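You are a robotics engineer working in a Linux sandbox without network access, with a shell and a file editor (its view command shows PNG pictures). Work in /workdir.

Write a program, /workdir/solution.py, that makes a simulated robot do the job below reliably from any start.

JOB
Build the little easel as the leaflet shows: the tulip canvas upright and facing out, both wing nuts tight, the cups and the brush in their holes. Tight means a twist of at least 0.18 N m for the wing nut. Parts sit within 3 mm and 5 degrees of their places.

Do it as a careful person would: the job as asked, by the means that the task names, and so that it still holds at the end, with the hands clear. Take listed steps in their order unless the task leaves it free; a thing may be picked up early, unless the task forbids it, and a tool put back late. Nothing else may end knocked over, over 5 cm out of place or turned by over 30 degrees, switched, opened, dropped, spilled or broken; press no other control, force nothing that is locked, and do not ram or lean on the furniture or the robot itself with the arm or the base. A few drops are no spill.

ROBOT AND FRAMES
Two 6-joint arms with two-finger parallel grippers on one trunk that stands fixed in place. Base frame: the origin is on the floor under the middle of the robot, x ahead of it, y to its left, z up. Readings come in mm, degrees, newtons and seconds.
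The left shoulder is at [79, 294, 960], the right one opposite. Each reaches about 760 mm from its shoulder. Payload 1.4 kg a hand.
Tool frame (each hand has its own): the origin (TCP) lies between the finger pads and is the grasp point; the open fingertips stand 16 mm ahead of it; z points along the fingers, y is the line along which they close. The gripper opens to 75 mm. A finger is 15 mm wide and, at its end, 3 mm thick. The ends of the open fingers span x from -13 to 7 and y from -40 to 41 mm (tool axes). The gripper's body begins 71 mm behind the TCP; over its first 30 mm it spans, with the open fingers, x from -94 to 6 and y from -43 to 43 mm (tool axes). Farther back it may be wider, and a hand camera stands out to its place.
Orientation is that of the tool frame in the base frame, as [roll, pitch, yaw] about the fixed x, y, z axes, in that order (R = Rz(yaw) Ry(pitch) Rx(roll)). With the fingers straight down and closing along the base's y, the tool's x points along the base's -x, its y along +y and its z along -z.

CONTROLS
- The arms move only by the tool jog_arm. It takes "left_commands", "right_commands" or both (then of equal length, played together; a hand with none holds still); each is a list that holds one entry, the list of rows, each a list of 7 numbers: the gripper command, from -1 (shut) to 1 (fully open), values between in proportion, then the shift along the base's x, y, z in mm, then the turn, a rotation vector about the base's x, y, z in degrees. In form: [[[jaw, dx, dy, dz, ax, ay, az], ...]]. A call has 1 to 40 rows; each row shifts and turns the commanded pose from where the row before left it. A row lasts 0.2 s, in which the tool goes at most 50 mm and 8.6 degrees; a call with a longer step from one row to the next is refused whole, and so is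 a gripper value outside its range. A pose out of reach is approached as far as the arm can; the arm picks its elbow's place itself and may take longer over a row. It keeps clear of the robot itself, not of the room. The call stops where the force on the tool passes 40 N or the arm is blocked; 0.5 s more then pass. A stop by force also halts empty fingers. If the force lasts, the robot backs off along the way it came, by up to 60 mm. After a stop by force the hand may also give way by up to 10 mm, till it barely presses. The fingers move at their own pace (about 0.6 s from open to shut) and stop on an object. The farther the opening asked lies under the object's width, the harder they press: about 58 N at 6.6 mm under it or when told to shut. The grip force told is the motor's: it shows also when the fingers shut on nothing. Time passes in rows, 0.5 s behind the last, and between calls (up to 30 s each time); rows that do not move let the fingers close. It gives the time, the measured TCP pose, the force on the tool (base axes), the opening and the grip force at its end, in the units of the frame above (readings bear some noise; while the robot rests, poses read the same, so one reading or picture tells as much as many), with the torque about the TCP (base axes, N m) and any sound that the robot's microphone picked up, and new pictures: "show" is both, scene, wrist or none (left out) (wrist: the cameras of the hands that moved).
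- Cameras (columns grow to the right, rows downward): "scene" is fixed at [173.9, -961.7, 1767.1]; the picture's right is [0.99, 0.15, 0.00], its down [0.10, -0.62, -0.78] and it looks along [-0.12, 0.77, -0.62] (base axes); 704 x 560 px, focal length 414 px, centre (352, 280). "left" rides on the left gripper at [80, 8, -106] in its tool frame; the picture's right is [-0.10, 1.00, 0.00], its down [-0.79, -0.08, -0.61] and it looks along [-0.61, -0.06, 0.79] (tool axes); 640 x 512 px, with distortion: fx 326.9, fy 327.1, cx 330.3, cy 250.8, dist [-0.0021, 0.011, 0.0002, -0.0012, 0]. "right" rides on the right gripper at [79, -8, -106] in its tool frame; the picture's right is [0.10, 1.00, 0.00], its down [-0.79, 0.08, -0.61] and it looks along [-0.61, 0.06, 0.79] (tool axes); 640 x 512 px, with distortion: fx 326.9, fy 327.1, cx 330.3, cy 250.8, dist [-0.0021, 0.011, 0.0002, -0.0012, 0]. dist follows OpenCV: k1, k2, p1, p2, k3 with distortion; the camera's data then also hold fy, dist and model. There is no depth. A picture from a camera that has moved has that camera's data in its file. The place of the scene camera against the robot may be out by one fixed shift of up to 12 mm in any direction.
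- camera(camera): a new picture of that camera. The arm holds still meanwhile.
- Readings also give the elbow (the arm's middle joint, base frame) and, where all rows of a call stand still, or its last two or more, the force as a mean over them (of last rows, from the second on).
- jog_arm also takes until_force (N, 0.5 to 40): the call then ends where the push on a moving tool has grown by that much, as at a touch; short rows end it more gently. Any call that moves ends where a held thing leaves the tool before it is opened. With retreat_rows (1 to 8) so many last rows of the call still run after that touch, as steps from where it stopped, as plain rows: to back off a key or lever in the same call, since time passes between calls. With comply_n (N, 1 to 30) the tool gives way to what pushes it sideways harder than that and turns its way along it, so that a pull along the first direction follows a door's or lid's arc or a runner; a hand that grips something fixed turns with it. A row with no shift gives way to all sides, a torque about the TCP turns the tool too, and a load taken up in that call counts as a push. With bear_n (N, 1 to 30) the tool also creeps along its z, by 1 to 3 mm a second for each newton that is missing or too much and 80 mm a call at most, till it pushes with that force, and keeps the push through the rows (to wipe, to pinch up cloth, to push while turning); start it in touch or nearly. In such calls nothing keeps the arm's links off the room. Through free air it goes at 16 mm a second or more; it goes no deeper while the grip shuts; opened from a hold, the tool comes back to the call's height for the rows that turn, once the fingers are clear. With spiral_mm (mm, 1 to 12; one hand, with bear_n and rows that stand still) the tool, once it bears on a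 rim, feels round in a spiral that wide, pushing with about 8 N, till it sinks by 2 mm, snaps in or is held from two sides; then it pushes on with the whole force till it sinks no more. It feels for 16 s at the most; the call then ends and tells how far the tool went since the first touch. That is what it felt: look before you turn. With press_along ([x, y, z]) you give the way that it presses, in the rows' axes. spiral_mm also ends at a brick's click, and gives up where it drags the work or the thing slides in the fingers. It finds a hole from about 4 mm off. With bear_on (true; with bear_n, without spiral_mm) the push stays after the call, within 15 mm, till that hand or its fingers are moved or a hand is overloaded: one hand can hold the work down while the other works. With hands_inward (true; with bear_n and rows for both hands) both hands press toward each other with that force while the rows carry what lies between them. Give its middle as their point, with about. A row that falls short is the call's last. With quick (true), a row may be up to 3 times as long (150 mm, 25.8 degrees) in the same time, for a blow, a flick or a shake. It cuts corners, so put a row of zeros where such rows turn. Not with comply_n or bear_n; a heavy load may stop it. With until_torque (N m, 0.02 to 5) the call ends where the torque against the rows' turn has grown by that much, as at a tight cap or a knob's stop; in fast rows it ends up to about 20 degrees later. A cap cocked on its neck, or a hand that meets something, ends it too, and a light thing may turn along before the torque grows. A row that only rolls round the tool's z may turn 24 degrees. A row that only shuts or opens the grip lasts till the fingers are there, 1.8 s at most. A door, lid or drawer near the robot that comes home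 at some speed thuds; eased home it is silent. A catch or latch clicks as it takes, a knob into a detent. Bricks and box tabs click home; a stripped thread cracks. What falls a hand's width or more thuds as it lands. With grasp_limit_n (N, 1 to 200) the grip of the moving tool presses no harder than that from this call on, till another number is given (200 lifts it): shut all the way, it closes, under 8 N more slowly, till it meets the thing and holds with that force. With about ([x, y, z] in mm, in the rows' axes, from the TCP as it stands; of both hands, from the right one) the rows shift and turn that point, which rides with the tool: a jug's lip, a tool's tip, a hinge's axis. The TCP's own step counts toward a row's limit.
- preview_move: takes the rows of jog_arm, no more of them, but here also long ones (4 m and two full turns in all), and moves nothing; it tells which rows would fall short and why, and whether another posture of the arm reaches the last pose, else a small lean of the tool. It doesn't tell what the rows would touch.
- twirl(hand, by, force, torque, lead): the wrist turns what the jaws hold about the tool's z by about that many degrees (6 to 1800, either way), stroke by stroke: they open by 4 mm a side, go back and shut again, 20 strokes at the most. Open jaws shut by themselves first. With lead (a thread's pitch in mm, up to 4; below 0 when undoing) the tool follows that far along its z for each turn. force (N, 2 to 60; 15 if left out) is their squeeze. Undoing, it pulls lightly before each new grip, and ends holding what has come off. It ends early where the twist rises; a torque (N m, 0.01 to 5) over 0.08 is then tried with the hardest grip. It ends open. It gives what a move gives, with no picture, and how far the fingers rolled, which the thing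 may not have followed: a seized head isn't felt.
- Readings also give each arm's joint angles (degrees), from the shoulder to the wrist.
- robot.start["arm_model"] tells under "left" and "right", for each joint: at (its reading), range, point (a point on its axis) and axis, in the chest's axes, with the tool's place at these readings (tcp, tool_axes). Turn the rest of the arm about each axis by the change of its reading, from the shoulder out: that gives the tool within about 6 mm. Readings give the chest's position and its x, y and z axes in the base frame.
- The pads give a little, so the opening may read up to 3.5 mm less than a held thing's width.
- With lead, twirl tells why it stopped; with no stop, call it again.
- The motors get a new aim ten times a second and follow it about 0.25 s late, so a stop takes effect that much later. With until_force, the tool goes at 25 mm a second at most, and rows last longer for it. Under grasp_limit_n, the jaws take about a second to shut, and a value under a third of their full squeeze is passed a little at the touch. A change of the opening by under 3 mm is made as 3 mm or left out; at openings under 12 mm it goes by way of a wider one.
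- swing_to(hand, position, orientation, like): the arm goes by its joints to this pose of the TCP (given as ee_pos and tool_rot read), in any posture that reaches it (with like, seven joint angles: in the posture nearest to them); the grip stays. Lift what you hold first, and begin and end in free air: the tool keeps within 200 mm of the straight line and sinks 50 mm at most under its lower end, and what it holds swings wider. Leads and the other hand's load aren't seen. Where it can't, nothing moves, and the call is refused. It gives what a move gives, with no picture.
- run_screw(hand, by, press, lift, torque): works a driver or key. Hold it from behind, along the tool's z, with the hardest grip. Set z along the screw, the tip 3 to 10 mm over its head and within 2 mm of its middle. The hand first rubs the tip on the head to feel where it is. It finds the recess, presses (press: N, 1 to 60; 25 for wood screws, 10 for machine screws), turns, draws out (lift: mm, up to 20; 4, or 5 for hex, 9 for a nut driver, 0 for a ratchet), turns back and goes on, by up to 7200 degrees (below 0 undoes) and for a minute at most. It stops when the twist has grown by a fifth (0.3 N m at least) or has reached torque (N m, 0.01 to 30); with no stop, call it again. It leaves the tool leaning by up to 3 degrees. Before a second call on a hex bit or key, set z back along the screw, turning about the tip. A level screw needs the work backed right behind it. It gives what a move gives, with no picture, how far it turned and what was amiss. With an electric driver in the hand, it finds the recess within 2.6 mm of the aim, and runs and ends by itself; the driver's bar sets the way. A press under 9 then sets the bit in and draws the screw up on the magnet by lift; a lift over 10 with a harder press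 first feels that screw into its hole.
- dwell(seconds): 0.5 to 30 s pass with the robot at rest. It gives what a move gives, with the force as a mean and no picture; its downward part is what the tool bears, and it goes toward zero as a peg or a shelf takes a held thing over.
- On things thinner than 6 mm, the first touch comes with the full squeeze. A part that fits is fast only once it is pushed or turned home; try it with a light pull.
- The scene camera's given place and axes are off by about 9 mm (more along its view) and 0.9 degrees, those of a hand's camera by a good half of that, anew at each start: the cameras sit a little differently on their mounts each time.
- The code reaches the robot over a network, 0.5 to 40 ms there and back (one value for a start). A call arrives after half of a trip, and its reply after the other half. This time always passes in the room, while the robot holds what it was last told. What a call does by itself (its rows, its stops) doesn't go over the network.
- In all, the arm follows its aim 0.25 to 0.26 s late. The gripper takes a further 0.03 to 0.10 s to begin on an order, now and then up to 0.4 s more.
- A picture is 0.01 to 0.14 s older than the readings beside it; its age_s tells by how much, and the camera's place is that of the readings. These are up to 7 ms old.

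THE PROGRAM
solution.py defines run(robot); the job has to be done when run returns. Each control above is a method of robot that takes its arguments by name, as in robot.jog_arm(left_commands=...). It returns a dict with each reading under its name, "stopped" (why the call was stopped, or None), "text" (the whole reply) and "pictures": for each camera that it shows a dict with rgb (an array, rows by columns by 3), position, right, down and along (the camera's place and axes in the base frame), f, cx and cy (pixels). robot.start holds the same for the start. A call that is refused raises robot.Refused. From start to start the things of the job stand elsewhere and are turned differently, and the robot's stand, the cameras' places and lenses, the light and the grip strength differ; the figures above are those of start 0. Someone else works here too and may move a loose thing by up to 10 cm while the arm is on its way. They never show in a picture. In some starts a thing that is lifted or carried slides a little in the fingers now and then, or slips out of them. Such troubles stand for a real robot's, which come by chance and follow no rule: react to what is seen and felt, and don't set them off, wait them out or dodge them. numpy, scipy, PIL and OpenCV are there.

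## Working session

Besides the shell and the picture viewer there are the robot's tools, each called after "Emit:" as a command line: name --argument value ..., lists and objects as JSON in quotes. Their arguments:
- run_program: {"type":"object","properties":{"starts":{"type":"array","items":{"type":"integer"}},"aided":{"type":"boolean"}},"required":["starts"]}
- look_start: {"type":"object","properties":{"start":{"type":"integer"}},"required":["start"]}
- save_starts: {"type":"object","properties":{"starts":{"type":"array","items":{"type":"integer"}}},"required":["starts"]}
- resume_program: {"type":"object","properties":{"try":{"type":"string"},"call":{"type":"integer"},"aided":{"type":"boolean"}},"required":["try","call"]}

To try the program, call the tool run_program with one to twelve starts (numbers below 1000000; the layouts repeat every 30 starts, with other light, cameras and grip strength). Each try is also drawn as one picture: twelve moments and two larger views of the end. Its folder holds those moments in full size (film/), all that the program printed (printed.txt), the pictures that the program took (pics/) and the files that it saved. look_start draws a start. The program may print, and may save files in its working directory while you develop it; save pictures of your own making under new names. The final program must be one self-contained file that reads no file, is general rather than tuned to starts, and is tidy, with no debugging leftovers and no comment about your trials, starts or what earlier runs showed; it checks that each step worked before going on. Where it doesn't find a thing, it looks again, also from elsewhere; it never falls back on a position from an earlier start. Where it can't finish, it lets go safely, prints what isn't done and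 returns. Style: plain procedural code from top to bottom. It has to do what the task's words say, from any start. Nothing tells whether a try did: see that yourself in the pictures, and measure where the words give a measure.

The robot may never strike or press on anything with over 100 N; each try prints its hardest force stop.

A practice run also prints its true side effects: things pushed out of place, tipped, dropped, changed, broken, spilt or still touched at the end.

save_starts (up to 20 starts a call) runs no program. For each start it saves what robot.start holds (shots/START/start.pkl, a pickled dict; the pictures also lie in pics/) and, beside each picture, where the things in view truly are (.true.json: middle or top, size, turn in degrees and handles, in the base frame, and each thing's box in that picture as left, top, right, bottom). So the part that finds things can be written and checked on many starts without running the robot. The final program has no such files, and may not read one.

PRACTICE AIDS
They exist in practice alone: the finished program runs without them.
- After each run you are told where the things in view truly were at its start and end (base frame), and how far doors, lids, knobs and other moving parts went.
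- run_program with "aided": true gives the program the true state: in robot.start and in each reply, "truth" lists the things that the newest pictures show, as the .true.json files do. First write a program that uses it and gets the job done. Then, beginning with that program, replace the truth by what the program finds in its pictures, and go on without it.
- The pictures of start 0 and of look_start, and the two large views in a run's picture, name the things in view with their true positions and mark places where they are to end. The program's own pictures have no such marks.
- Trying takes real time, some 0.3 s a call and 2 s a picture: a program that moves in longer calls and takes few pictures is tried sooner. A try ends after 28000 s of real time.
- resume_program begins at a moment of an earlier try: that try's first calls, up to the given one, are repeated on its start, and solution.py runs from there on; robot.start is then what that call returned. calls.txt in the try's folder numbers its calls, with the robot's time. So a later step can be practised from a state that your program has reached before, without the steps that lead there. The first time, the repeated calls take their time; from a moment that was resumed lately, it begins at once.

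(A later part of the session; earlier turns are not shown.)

View /workdir/tmp/a.png

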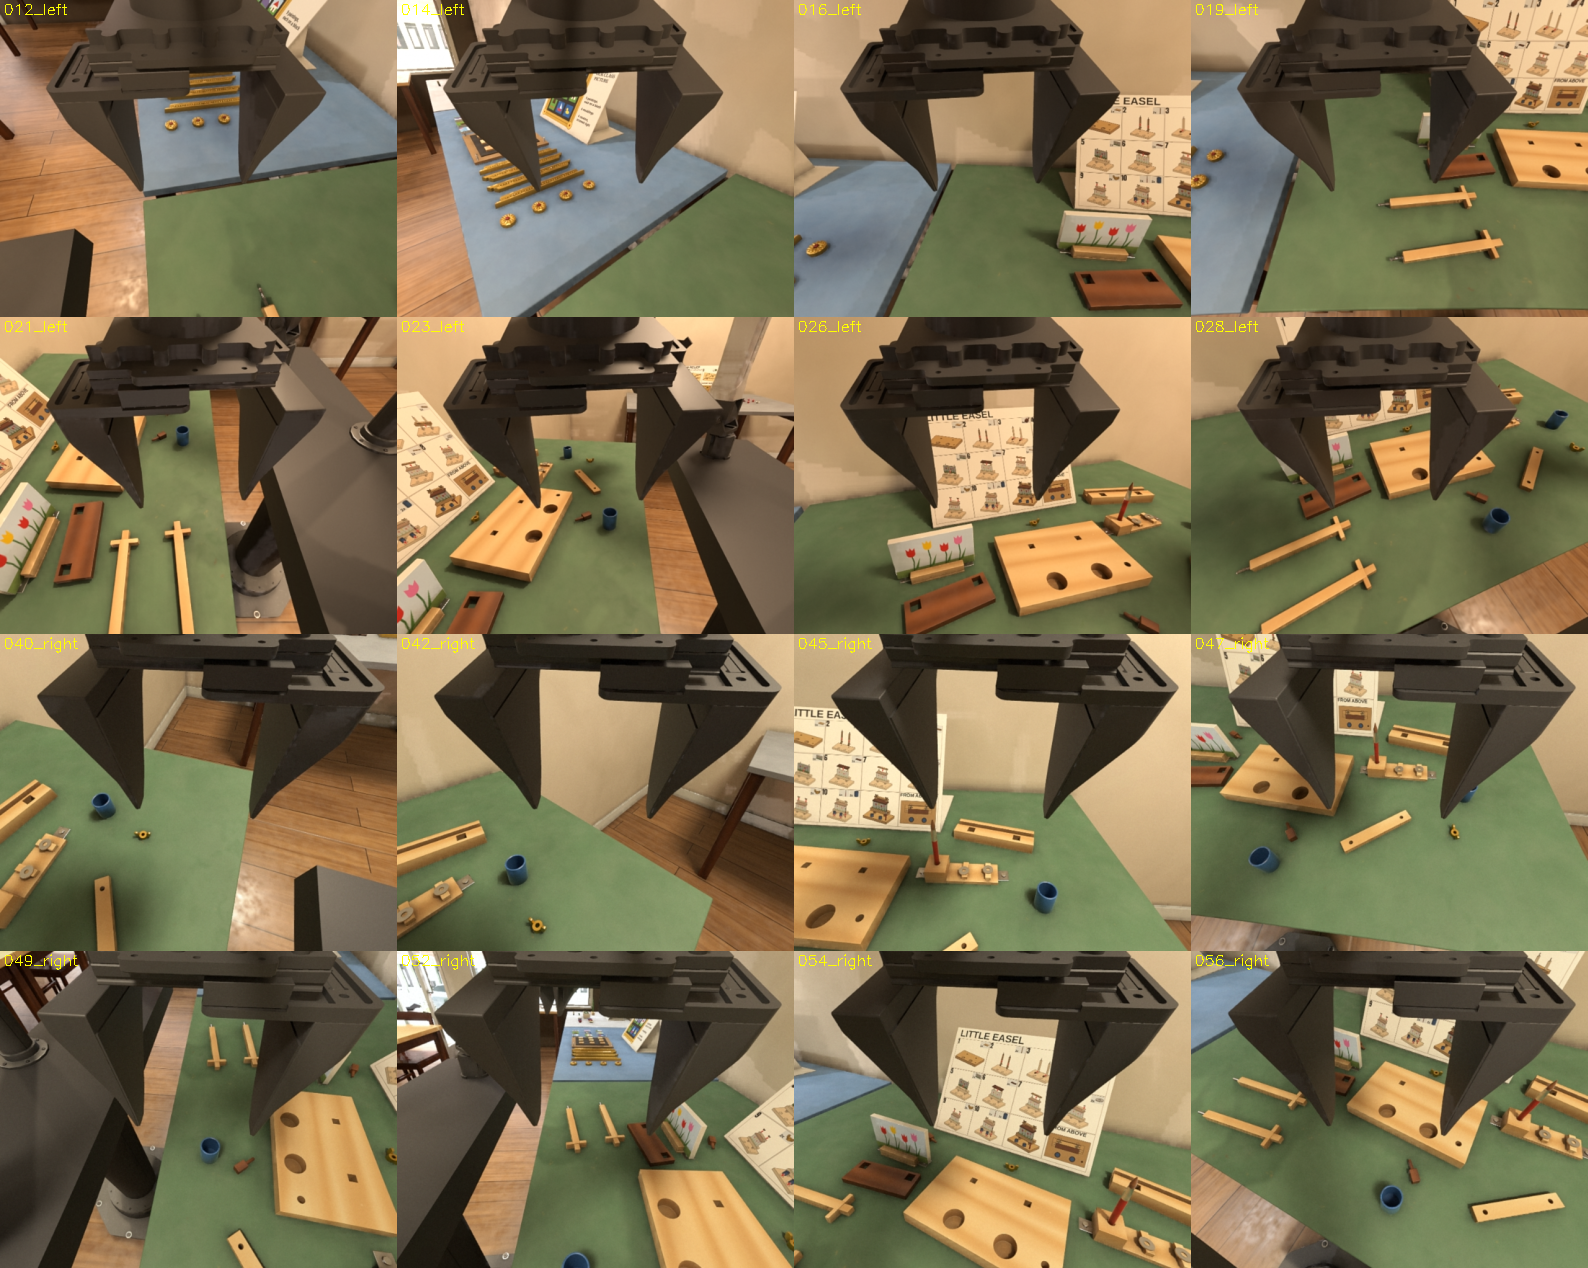

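```bash
cd /workdir; echo ------; cat src/kin.py; echo ------; cat build.sh; ls src tmp runs
```

```text
------
import functools

import cv2
import numpy as np
from scipy.spatial import ConvexHull
from scipy.spatial.transform import Rotation

GAMMA = 2.2
TABLE = 740.0
UP = np.array([0.0, 0.0, 1.0])
DOWN = np.diag([-1.0, 1.0, -1.0])
SIDE = {'left': 1.0, 'right': -1.0}
Q_LOW = np.array([-148.0, -88.0, 2.0, -88.0, 2.0, -118.0])
Q_HIGH = np.array([173.0, 118.0, 175.0, 88.0, 178.0, 118.0])
WRIST = np.array([-44.0, 0.0, -166.3])
S = {}


# ---------------------------------------------------------------- rigid motions (mm, degrees; all take stacks)

def unit(v):
    v = np.asarray(v, float)
    return v / (np.linalg.norm(v, axis=-1, keepdims=True) + 1e-12)


def norm(v):
    return np.linalg.norm(v, axis=-1)


def rot(v):
    return Rotation.from_rotvec(np.array(v, float), degrees=True).as_matrix()


def rotvec(R):
    return Rotation.from_matrix(np.array(R)).as_rotvec(degrees=True)


def about(axis, angle):
    a = np.radians(angle)
    i, j = (axis + 1) % 3, (axis + 2) % 3
    T = np.zeros(np.shape(a) + (4, 4))
    T[..., axis, axis] = T[..., 3, 3] = 1
    T[..., i, i] = T[..., j, j] = np.cos(a)
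    T[..., j, i] = np.sin(a)
    T[..., i, j] = -np.sin(a)
    return T


rx, ry, rz = (functools.partial(about, axis) for axis in range(3))


def frame(p=(0, 0, 0), R=np.eye(3)):
    T = np.zeros(np.broadcast_shapes(np.shape(p)[:-1], np.shape(R)[:-2]) + (4, 4))
    T[..., :3, :3], T[..., :3, 3], T[..., 3, 3] = R, p, 1
    return T


def shift(x=0.0, y=0.0, z=0.0):
    return frame(np.stack(np.broadcast_arrays(x, y, z), -1))


def inv(T):
    R = np.swapaxes(T[..., :3, :3], -1, -2)
    return frame(-(R @ T[..., :3, 3:])[..., 0], R)


def apply(T, P):
    P = np.asarray(P, float)
    return P @ np.swapaxes(T[..., :3, :3], -1, -2) + (T[..., :3, 3] if P.ndim == 1 or T.ndim == 2 else T[..., None, :3, 3])


def twist(x):
    return frame(x[..., :3], rot(x[..., 3:]))


def untwist(T):
    return np.concatenate([T[..., :3, 3], rotvec(T[..., :3, :3])], -1)


def adjoint(T):
    """Turns a small shift and turn in the frame T into one in the frame that T is given in."""
    R = T[:3, :3]
    return np.block([[R, np.radians(np.cross(T[:3, 3], R.T).T)], [np.zeros((3, 3)), R]])


def gap(A, B):
    """The shift and the turn, both in the outer frame's axes, that take A to B."""
    return np.concatenate([B[..., :3, 3] - A[..., :3, 3], rotvec(B[..., :3, :3] @ np.swapaxes(A[..., :3, :3], -1, -2))], -1)


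def between(A, B, count):
    d = gap(A, B) * np.arange(1, count + 1)[:, None] / count
    return frame(A[:3, 3] + d[:, :3], rot(d[:, 3:]) @ A[:3, :3])


def yaw_of(T):
    return np.degrees(np.arctan2(T[..., 1, 0], T[..., 0, 0]))


def wrap(angle, period=360.0):
    return (angle + period / 2) % period - period / 2


# ---------------------------------------------------------------- the arms

def chain(hand, q):
    """The frames of the six joints and of the tool."""
    s = SIDE[hand]
    links = [shift(60, 300 * s, 960) @ rz(-s * q[..., 0])]
    for step in (shift(20) @ ry(q[..., 1]), shift(z=264) @ ry(q[..., 2] - 90), shift(245, 0, 60) @ ry(q[..., 3] - 90),
                 shift(z=-74) @ rx(s * (q[..., 4] - 90)), rz(s * q[..., 5]), frame([-44, 0, -166.3], DOWN)):
        links.append(links[-1] @ step)
    return links


def forward(hand, q):
    return chain(hand, q)[-1]


def joints(hand, T):
    """The joint angles for a tool pose, and how far (degrees) they stay inside their limits."""
    s = SIDE[hand]
    w = apply(T, WRIST) - [60, 300 * s, 960]
    head = np.degrees(np.arctan2(w[..., 1], w[..., 0]))
    M = (rz(-head) @ T)[..., :3, :3] @ DOWN
    pitch = np.arctan2(M[..., 0, 2], M[..., 2, 2])
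    side = np.degrees(np.arcsin(np.clip(-M[..., 1, 2], -1, 1)))
    roll = np.degrees(np.arctan2(M[..., 1, 0], M[..., 1, 1]))
    r = np.hypot(w[..., 0], w[..., 1]) - 20 + 74 * np.sin(pitch)
    z = w[..., 2] + 74 * np.cos(pitch)
    d, fore = np.hypot(r, z), np.hypot(245, 60)
    bend = np.arccos(np.clip((d * d - 264 ** 2 - fore ** 2) / (2 * 264 * fore), -1, 1))
    q2 = np.degrees(np.arctan2(r, z) - np.arctan2(fore * np.sin(bend), 264 + fore * np.cos(bend)))
    q3 = np.degrees(bend + np.arctan2(60, 245))
    q = np.stack([-s * head, q2, q3, np.degrees(pitch) + 180 - q2 - q3, 90 + s * side, s * roll], -1)
    return q, (512 - d) * 0.5


def joint_axes(hand, links):
    s = SIDE[hand]
    picks = ((2, -s), (1, 1), (1, 1), (1, 1), (0, s), (2, s))
    return np.stack([sign * link[..., :3, k] for link, (k, sign) in zip(links, picks)], -2)


def weight_torques(hand, q):
    """The torques (N m) that the arm's own weight puts on its joints."""
    links = chain(hand, q)
    at = np.stack([link[..., :3, 3] for link in links[:6]], -2)
    masses = [((at[..., j, :] + at[..., j + 1, :]) / 2, kg, j) for j, kg in ((1, 1.4), (2, 1.0), (3, 0.45))]
    moment = 0
    for centre, kg, last in masses + [(apply(links[6], [-40, 0, -100]), 0.9, 5)]:
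        moment = moment + np.cross(centre[..., None, :] - at, -0.00981 * kg * UP) * (np.arange(6) <= last)[:, None]
    return (joint_axes(hand, links) * moment).sum(-1)


# An arm's errors: 6 joint offsets, 6 joint compliances, the shoulder's shift and the camera's shift and turn.
ARM_USUAL = np.array([0] * 6 + [0, 0.02, 0.08, 0.45, 0.45, 0] + [0] * 9)
ARM_SPREAD = np.array([0.5, 0.8, 0.8, 2, 1.5, 3] + [1e-3, 0.02, 0.08, 0.2, 0.3, 1e-3] + [6, 3, 3] + [0.4, 0.4, 0.7, 0.2, 0.2, 0.15])


def true_joints(hand, q):
    errors = S['errors'][hand]
    return q + errors[:6] + errors[6:12] * weight_torques(hand, q + errors[:6])


def true_pose(hand, q):
    """Where the tool truly is when the motors read q."""
    return frame(S['errors'][hand][12:15]) @ forward(hand, true_joints(hand, q))


def solve_arm(hand, T):
    """The motors' readings that truly put the tool at T, and their slack to the limits."""
    errors = S['errors'][hand]
    q, stretch = joints(hand, frame(-errors[12:15]) @ T)
    q = q - errors[:6] - errors[6:12] * weight_torques(hand, q)
    return q, np.minimum(np.minimum(q - Q_LOW, Q_HIGH - q).min(-1), stretch)


def camera_pose(hand, q):
    return true_pose(hand, q) @ S['mount'][hand] @ twist(S['errors'][hand][15:])
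------
#!/bin/bash
cd /workdir/src; cat kin.py vis.py models.py devlog.py ctl.py "$@" > ../solution.py
runs:
003_start1
004_start2
005_start2
006_start2
007_start2
008_start2
009_start0
009_start11
009_start12
009_start15
009_start3
009_start7
010_start2
011_start17
012_start35
012_start38
012_start47
012_start48
012_start50
012_start52
012_start54
012_start56
012_start57
012_start58

src:
ctl.py
dev0.py
dev1.py
devlog.py
kin.py
models.py
t1.py
t2.py
t3.py
t4.py
vis.py

tmp:
a.png
b.png
c.png
c2.py
cal.pk
f1.py
f2.py
f3.py
f4.py
k1.py
k2.py
k3.py
k4.py
m1.py
m2.py
m3.py
m4.py
m5.py
metro.py
mounts.pk
rect.py
s2.pk
t.py
```

```bash
cd /workdir; cat src/vis.py; echo ------; cat src/models.py
```

```text
def solid(points):
    """A convex body: its corners and its bounding planes."""
    points = np.asarray(points, float)
    hull = ConvexHull(points)
    return {'corners': points[hull.vertices], 'planes': np.unique(hull.equations.round(4), axis=0)}


def outline(corners, closed=True):
    corners = np.asarray(corners, float)
    count = len(corners) if closed else len(corners) - 1
    return {'lines': [(corners[i], corners[(i + 1) % len(corners)]) for i in range(count)]}


def window(x0, x1, y0, y1, z):
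    return outline([(x0, y0, z), (x1, y0, z), (x1, y1, z), (x0, y1, z)])


def block(x0, x1, y0, y1, z0, z1):
    posts = [(np.array([x, y, z0], float), np.array([x, y, z1], float)) for x in (x0, x1) for y in (y0, y1)]
    return {'solids': [solid([p for post in posts for p in post])],
            'lines': window(x0, x1, y0, y1, z0)['lines'] + window(x0, x1, y0, y1, z1)['lines'] + posts}


def prism(corners, offset):
    """A flat convex outline pulled out by offset."""
    near, far = np.asarray(corners, float), np.asarray(corners, float) + offset
    return {'solids': [solid(np.vstack([near, far]))], 'lines': outline(near)['lines'] + outline(far)['lines']}


def circle(centre, axis, radius, count):
    u = unit(np.cross(axis, [0.6, 0.8, 0] if abs(axis[2]) > 0.5 else [0, 0, 1]))
    v = np.cross(unit(axis), u)
    a = np.arange(count)[:, None] * 2 * np.pi / count
    return np.asarray(centre, float) + radius * (np.cos(a) * u + np.sin(a) * v), np.cos(a) * v - np.sin(a) * u


def ring(centre, radius, axis=(0, 0, 1)):
    return {'rings': [(centre, axis, radius)]}


def rod(a, b, radius, ends=(0, 1)):
    a, b = np.asarray(a, float), np.asarray(b, float)
    axis = unit(b - a)
    return {'solids': [solid(np.vstack([circle(c, axis, radius, 14)[0] for c in (a, b)]))],
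            'rings': [((a, b)[i], axis, radius) for i in ends], 'rods': [(a, b, radius)]}


def shape(step, *pieces):
    """Joins pieces into a model and samples its edges every step mm."""
    model = {key: [x for piece in pieces for x in piece.get(key, [])] for key in ('solids', 'lines', 'rings', 'rods')}
    points, tangents, ids = [], [], []
    for a, b in model['lines']:
        length = np.linalg.norm(b - a)
        margin = min(1.5, 0.3 * length)
        t = np.linspace(margin, length - margin, int(np.clip(length / step, 4, 30)))[:, None]
        points.append(a + t * unit(b - a))
        tangents.append(unit(b - a) + 0 * t)
    for centre, axis, radius in model['rings']:
        p, t = circle(centre, axis, radius, int(np.clip(6.3 * radius / step, 16, 48)))
        points.append(p)
        tangents.append(t)
    model['ids'] = np.concatenate([np.full(len(p), i) for i, p in enumerate(points)])
    model.update(points=np.vstack(points), tangents=np.vstack(tangents), step=step)
    return model


def hidden(points, eye, solids, margin):
    """Which points a solid (grown by margin) hides from the eye; all in the solids' frame."""
    out = np.zeros(len(points), bool)
    for body in solids:
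        n, d = body['planes'][:, :3], body['planes'][:, 3] - margin
        start = eye @ n.T + d
        rate = (points - eye) @ n.T
        rate[np.abs(rate) < 1e-9] = 1e-9
        t = -start / rate
        enter = np.where(rate < 0, t, 0).max(1)
        leave = np.where(rate > 0, t, 1).min(1)
        out |= np.maximum(enter, 0) < np.minimum(leave, 1)
    return out


def project(view, P):
    x, y = P[..., 0] / np.maximum(P[..., 2], 1), P[..., 1] / np.maximum(P[..., 2], 1)
    k1, k2, p1, p2, k3 = view['dist']
    r2 = np.minimum(x * x + y * y, 3)
    g = 1 + r2 * (k1 + r2 * (k2 + r2 * k3))
    return np.stack([view['cx'] + view['fx'] * (x * g + 2 * p1 * x * y + p2 * (r2 + 2 * x * x)),
                     view['cy'] + view['fy'] * (y * g + 2 * p2 * x * y + p1 * (r2 + 2 * y * y))], -1)


def sample(image, uv):
    flat = uv.reshape(-1, 2).astype(np.float32)
    size = len(flat)
    flat = np.vstack([flat, np.zeros((-size % 1000, 2), np.float32)]).reshape(-1, 1000, 2)
    out = cv2.remap(image, flat, None, cv2.INTER_LINEAR, borderMode=cv2.BORDER_REPLICATE)
    return out.reshape(-1, *image.shape[2:])[:size].reshape(*uv.shape[:-1], *image.shape[2:])


def make_view(picture):
    rgb = np.asarray(picture['rgb'], np.float32)
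    smooth = cv2.GaussianBlur(rgb, (0, 0), 0.7)
    light = (smooth / 255) ** GAMMA
    level = cv2.GaussianBlur(light.mean(2), (0, 0), 2.5)[..., None] + 0.16 ** GAMMA
    gx = cv2.Scharr(light, -1, 1, 0) / 32 / level / GAMMA
    gy = cv2.Scharr(light, -1, 0, 1) / 32 / level / GAMMA
    return {'rgb': smooth, 'gx': gx, 'gy': gy, 'fx': picture['f'], 'fy': picture.get('fy', picture['f']),
            'cx': picture['cx'], 'cy': picture['cy'], 'dist': picture.get('dist', np.zeros(5)),
            'blocked': np.zeros(rgb.shape[:2], np.uint8)}


def contour(view, model, C, others=()):
    """The model's visible edge points and tangents (model frame) for its pose C in the camera's frame."""
    eye = inv(C)[:3, 3]
    points, tangents, ids = [model['points']], [model['tangents']], [model['ids']]
    for k, (a, b, radius) in enumerate(model['rods']):
        axis, length = unit(b - a), np.linalg.norm(b - a)
        away = (eye - a) - axis * ((eye - a) @ axis)
        c = min(radius / (np.linalg.norm(away) + 1e-9), 1)
        t = np.linspace(1, length - 1, int(np.clip(length / model['step'], 5, 30)))[:, None]
        for sign in (-1, 1):
            points.append(a + t * axis + radius * (c * unit(away) + sign * np.sqrt(1 - c * c) * np.cross(axis, unit(away))))
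            tangents.append(axis + 0 * t)
            ids.append(np.full(len(t), 1000 + 2 * k + (sign > 0)))
    points, tangents, ids = np.vstack(points), np.vstack(tangents), np.concatenate(ids)
    P = apply(C, points)
    uv = project(view, P)
    height, width = view['blocked'].shape
    keep = (P[:, 2] > 20) & (uv > 4).all(1) & (uv < [width - 5, height - 5]).all(1)
    keep &= np.linalg.norm(np.cross(tangents, unit(points - eye)), axis=1) > 0.2
    keep[keep] = ~hidden(points[keep], eye, model['solids'], -0.15)
    for other, D in others:
        back = inv(D)
        keep[keep] = ~hidden(apply(back, P[keep]), back[:3, 3], other['solids'], -0.15)
    keep[keep] = view['blocked'][uv[keep, 1].astype(int), uv[keep, 0].astype(int)] == 0
    return points[keep], tangents[keep], ids[keep]


def image_edges(view, C, points, tangents):
    uv = project(view, apply(C, points))
    along = unit(project(view, apply(C, points + 0.2 * tangents)) - uv)
    return uv, np.stack([-along[:, 1], along[:, 0]], 1)


def strength(view, uv, normal):
    gx, gy = sample(view['gx'], uv), sample(view['gy'], uv)
    nx, ny = normal[..., :1], normal[..., 1:]
    across = np.sqrt(((gx * nx + gy * ny) ** 2).mean(-1))
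    along = np.sqrt(((gy * nx - gx * ny) ** 2).mean(-1))
    return across, along


def find_edges(view, uv, normal, reach):
    """For each point the offsets (px) and weights of the picture's edges along its normal."""
    s = np.arange(-reach - 1, reach + 1.01, 1.0)
    across, along = strength(view, uv[:, None] + s[:, None] * normal[:, None], normal[:, None])
    a, b, c = across[:, :-2], across[:, 1:-1], across[:, 2:]
    peak = (b > a) & (b >= c) & (b > 1.5 * along[:, 1:-1])
    offsets = s[1:-1] + np.clip(0.5 * (a - c) / np.minimum(a - 2 * b + c, -1e-9), -0.5, 0.5)
    return offsets, peak * np.clip((b - 0.012) / 0.07, 0, 1)


def slope(view, C, points, normal):
    """How the points' offsets along their normals change with a shift (mm) and turn (deg) in the model's frame."""
    P = apply(C, points)
    gx, gy = view['fx'] * normal[:, 0] / P[:, 2], view['fy'] * normal[:, 1] / P[:, 2]
    g = np.stack([gx, gy, -(gx * P[:, 0] + gy * P[:, 1]) / P[:, 2]], 1) @ C[:3, :3]
    return np.hstack([g, np.radians(np.cross(points, g))])


def best_shift(view, model, C, reach, others=()):
    """Moves the model across the picture by up to reach px to where its edges find most support."""
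    points, tangents, _ = contour(view, model, C, others)
    if len(points) < 8:
        return C
    pick = slice(None, None, max(1, len(points) // 150))
    uv, normal = image_edges(view, C, points[pick], tangents[pick])
    s = np.arange(-reach, reach + 0.1, 1.5)
    shifts = np.stack(np.meshgrid(s, s), -1).reshape(-1, 2)
    across, along = strength(view, uv + shifts[:, None], normal)
    score = np.clip(across - along, 0, 0.1).mean(1) * (1 - 0.15 * (shifts ** 2).sum(1) / reach ** 2)
    du, dv = shifts[score.argmax()]
    middle = apply(C, points.mean(0))
    goal = middle + np.array([du / view['fx'], dv / view['fy'], 0]) * middle[2]
    axis = np.cross(unit(middle), unit(goal))
    return frame(R=rot(np.degrees(axis))) @ C


def fit(view, model, C, spread, others=(), widths=(4, 2.5, 1.5, 1, 0.8), prior=None):
    """Fits the model's pose in the camera's frame to the picture's edges; spread is the prior's (mm, deg)."""
    prior = C if prior is None else prior
    hold = np.diag(1 / np.square(spread)) if np.ndim(spread) == 1 else spread
    result = {'C': C, 'support': 0.0, 'count': 0, 'info': np.zeros((6, 6))}
    for width in widths:
        points, tangents, ids = contour(view, model, C, others)
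        if len(points) < 8:
            return result
        uv, normal = image_edges(view, C, points, tangents)
        offsets, weights = find_edges(view, uv, normal, int(2.5 * width + 1))
        J = slope(view, C, points, normal)
        away = untwist(inv(prior) @ C)
        x = np.zeros(6)
        for _ in range(4):
            w = weights * np.exp(-0.5 * ((offsets - (J @ x)[:, None]) / width) ** 2)
            total = w.sum(1)
            goal = (w * offsets).sum(1) / (total + 1e-9)
            trust = total / (total + 0.3)
            info = (J * trust[:, None]).T @ J / 2.0
            x = np.linalg.solve(info + hold, J.T @ (trust * goal) / 2.0 - hold @ away)
        C = C @ twist(x)
    near = (np.minimum(2 * weights, 1) * (np.abs(offsets - (J @ x)[:, None]) < 1.3)).max(1)
    return {'C': C, 'support': near.mean(), 'count': len(points), 'info': info,
            'ids': ids, 'miss': goal - J @ x, 'trust': trust, 'J': J, 'points': points}


def cover(view, model, C, grow=0, mask=None):
    """The picture's pixels that the model's bodies cover."""
    mask = np.zeros(view['blocked'].shape, np.uint8) if mask is None else mask
    own = np.zeros_like(mask)
    for body in model['solids']:
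        P = apply(C, body['corners'])
        if P[:, 2].min() > 5:
            uv = np.clip(project(view, P), -2000, 2500)
            cv2.fillConvexPoly(own, cv2.convexHull(np.round(uv * 4).astype(np.int32)), 1, shift=2)
    if grow:
        kernel = cv2.getStructuringElement(cv2.MORPH_ELLIPSE, (2 * abs(grow) + 1,) * 2)
        own = cv2.dilate(own, kernel) if grow > 0 else cv2.erode(own, kernel)
    return mask | own


def fit_views(items, C, spread, widths=(3, 2, 1.5, 1, 0.8)):
    """Fits one pose to several (view, model) pairs."""
    prior, hold = C, np.diag(1 / np.square(spread))
    for width in widths:
        results = [fit(view, model, C, spread, widths=(width,)) for view, model in items]
        info = sum(r['info'] for r in results)
        pull = sum((r['info'] + hold) @ untwist(inv(C) @ r['C']) for r in results)
        C = C @ twist(np.linalg.solve(info + hold, pull - hold @ untwist(inv(prior) @ C)))
    return C, np.mean([r['support'] for r in results])


def find_mount(hand, views):
    """Where the hand's camera truly sits, from the fingers' outline at several openings."""
    C = inv(mount(hand))
    across, deep = np.arange(-11, 11.1, 1.0), np.arange(-21, 21.1, 1.5)
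    shifts = np.stack(np.meshgrid(across, across, deep), -1).reshape(-1, 3)
    items = [(view, finger_edges(hand, view['opening'])) for view in views]
    score = 0
    for view, model in items:
        points, tangents = model['points'][::4], model['tangents'][::4]
        normal = image_edges(view, C, points, tangents)[1]
        a, b = strength(view, project(view, apply(C, points) + shifts[:, None]), normal)
        score = score + np.clip(a - b, 0, 0.15).mean(1)
    C, support = fit_views(items, frame(shifts[score.argmax()]) @ C, [3, 3, 3, 0.5, 0.5, 0.5])
    return inv(C), support
------


def mount(hand):
    """The hand camera's nominal pose in the tool frame."""
    s = SIDE[hand]
    along, right = unit([-0.6096, -0.0598 * s, 0.7905]), unit([-0.0977 * s, 0.9952, 0])
    right = unit(right - along * (right @ along))
    return frame([80, 8 * s, -106], np.array([right, np.cross(along, right), along]).T)


def finger_edges(hand, opening):
    """The fingers' outline as the hand's own camera sees it."""
    both = [[(5.4, 3.14, 14), (5.4, 7.55, -11), (5.6, 22.75, -48)], [(5.5, 0.3, 15.3), (6, 2.7, 15.3)],
            [(1.5, 0, 15.3), (-5, 0, 16.15), (-13.7, 0, 7), (-19.9, 0.1, 0), (-30.1, 0.85, -11), (-39.9, 1.5, -22)]]
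    one = [[(-39.9, 1.5, -22), (-51.4, 2.2, -35)], [(3.5, 24.93, -61.6), (-14.5, 24.8, -61.7)]]
    other = [[(3.55, 24.8, -54), (3.3, 24.95, -70)], [(5, -29, -62.85), (5, -8, -62.85)]]
    return shape(2.5, *[outline((np.array(line) + [0, opening / 2, 0]) * [1, s * SIDE[hand], 1], False)
                        for s, lines in ((-1, both + one), (1, both + other)) for line in lines])


@functools.lru_cache(200)
def gripper(opening):
    """The hand as convex bodies in the tool frame."""
    levels = [(16, -5, 3), (-11, -30, 7.6), (-35, -51.5, 17.5), (-48, -66, 23), (-62, -94, 25), (-76, -94, 25)]
    solids = []
    for s in (-1, 1):
        for pair in zip(levels, levels[1:]):
            solids.append(solid([(x, s * (opening / 2 + y), z) for z, back, thick in pair for x in (back, 5.6) for y in (0, thick)]))
    solids += block(-94, 6, -44, 44, -100, -62.5)['solids'] + block(-90, -12, -32, 32, -200, -100)['solids']
    return {'solids': solids}


POSTS = (-55.0, 55.0)
BASE = shape(4, block(-125, 125, -80, 80, -23, 0), *[window(x - 6.25, x + 6.25, 28.75, 41.25, 0) for x in POSTS],
             ring((-45, -50, 0), 17.5), ring((45, -50, 0), 17.5), ring((103, -48, 0), 5.55))
UPRIGHT = shape(2, block(-5.7, 5.7, -5.8, 5.8, -18, 0), block(-7.7, 7.7, -23.7, 23.7, 0.2, 7.6), block(-7.8, 7.8, -7.8, 7.8, 0.2, 159.9),
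                rod((0, 0, 160), (0, 0, 183), 2.7, ()), ring((0, -7.85, 22), 3.7, (0, 1, 0)), ring((0, 7.85, 22), 3.7, (0, 1, 0)))
PEG = shape(1.2, block(-6.8, 6.8, -21.9, 0, -6.8, 6.8), rod((0, 0, 0), (0, 20, 0), 2.8, (1,)))
LEDGE = shape(3, block(-94.9, 94.9, -12, 15.1, 0.3, 25.8), block(-94.9, 94.9, -35.6, -25.4, 0.3, 25.8),
              {'solids': block(-94.9, 94.9, -35, 15, 0.3, 13)['solids']}, window(-94.9, 94.9, -25.4, -12, 13),
              *[window(x - 8.55, x + 8.55, -8.55, 8.55, 25.8) for x in POSTS])
CLAMP = shape(3, block(-71.9, 71.9, -42.6, 13.5, 0.3, 11.8), *[window(x - 8.7, x + 8.7, -8.7, 8.7, 11.8) for x in POSTS])
CROSSBAR = shape(3, block(-71.9, 71.9, -10.9, 10.9, 0.5, 11.8), *[ring((x, 0, 11.8), 3.64) for x in POSTS])
```

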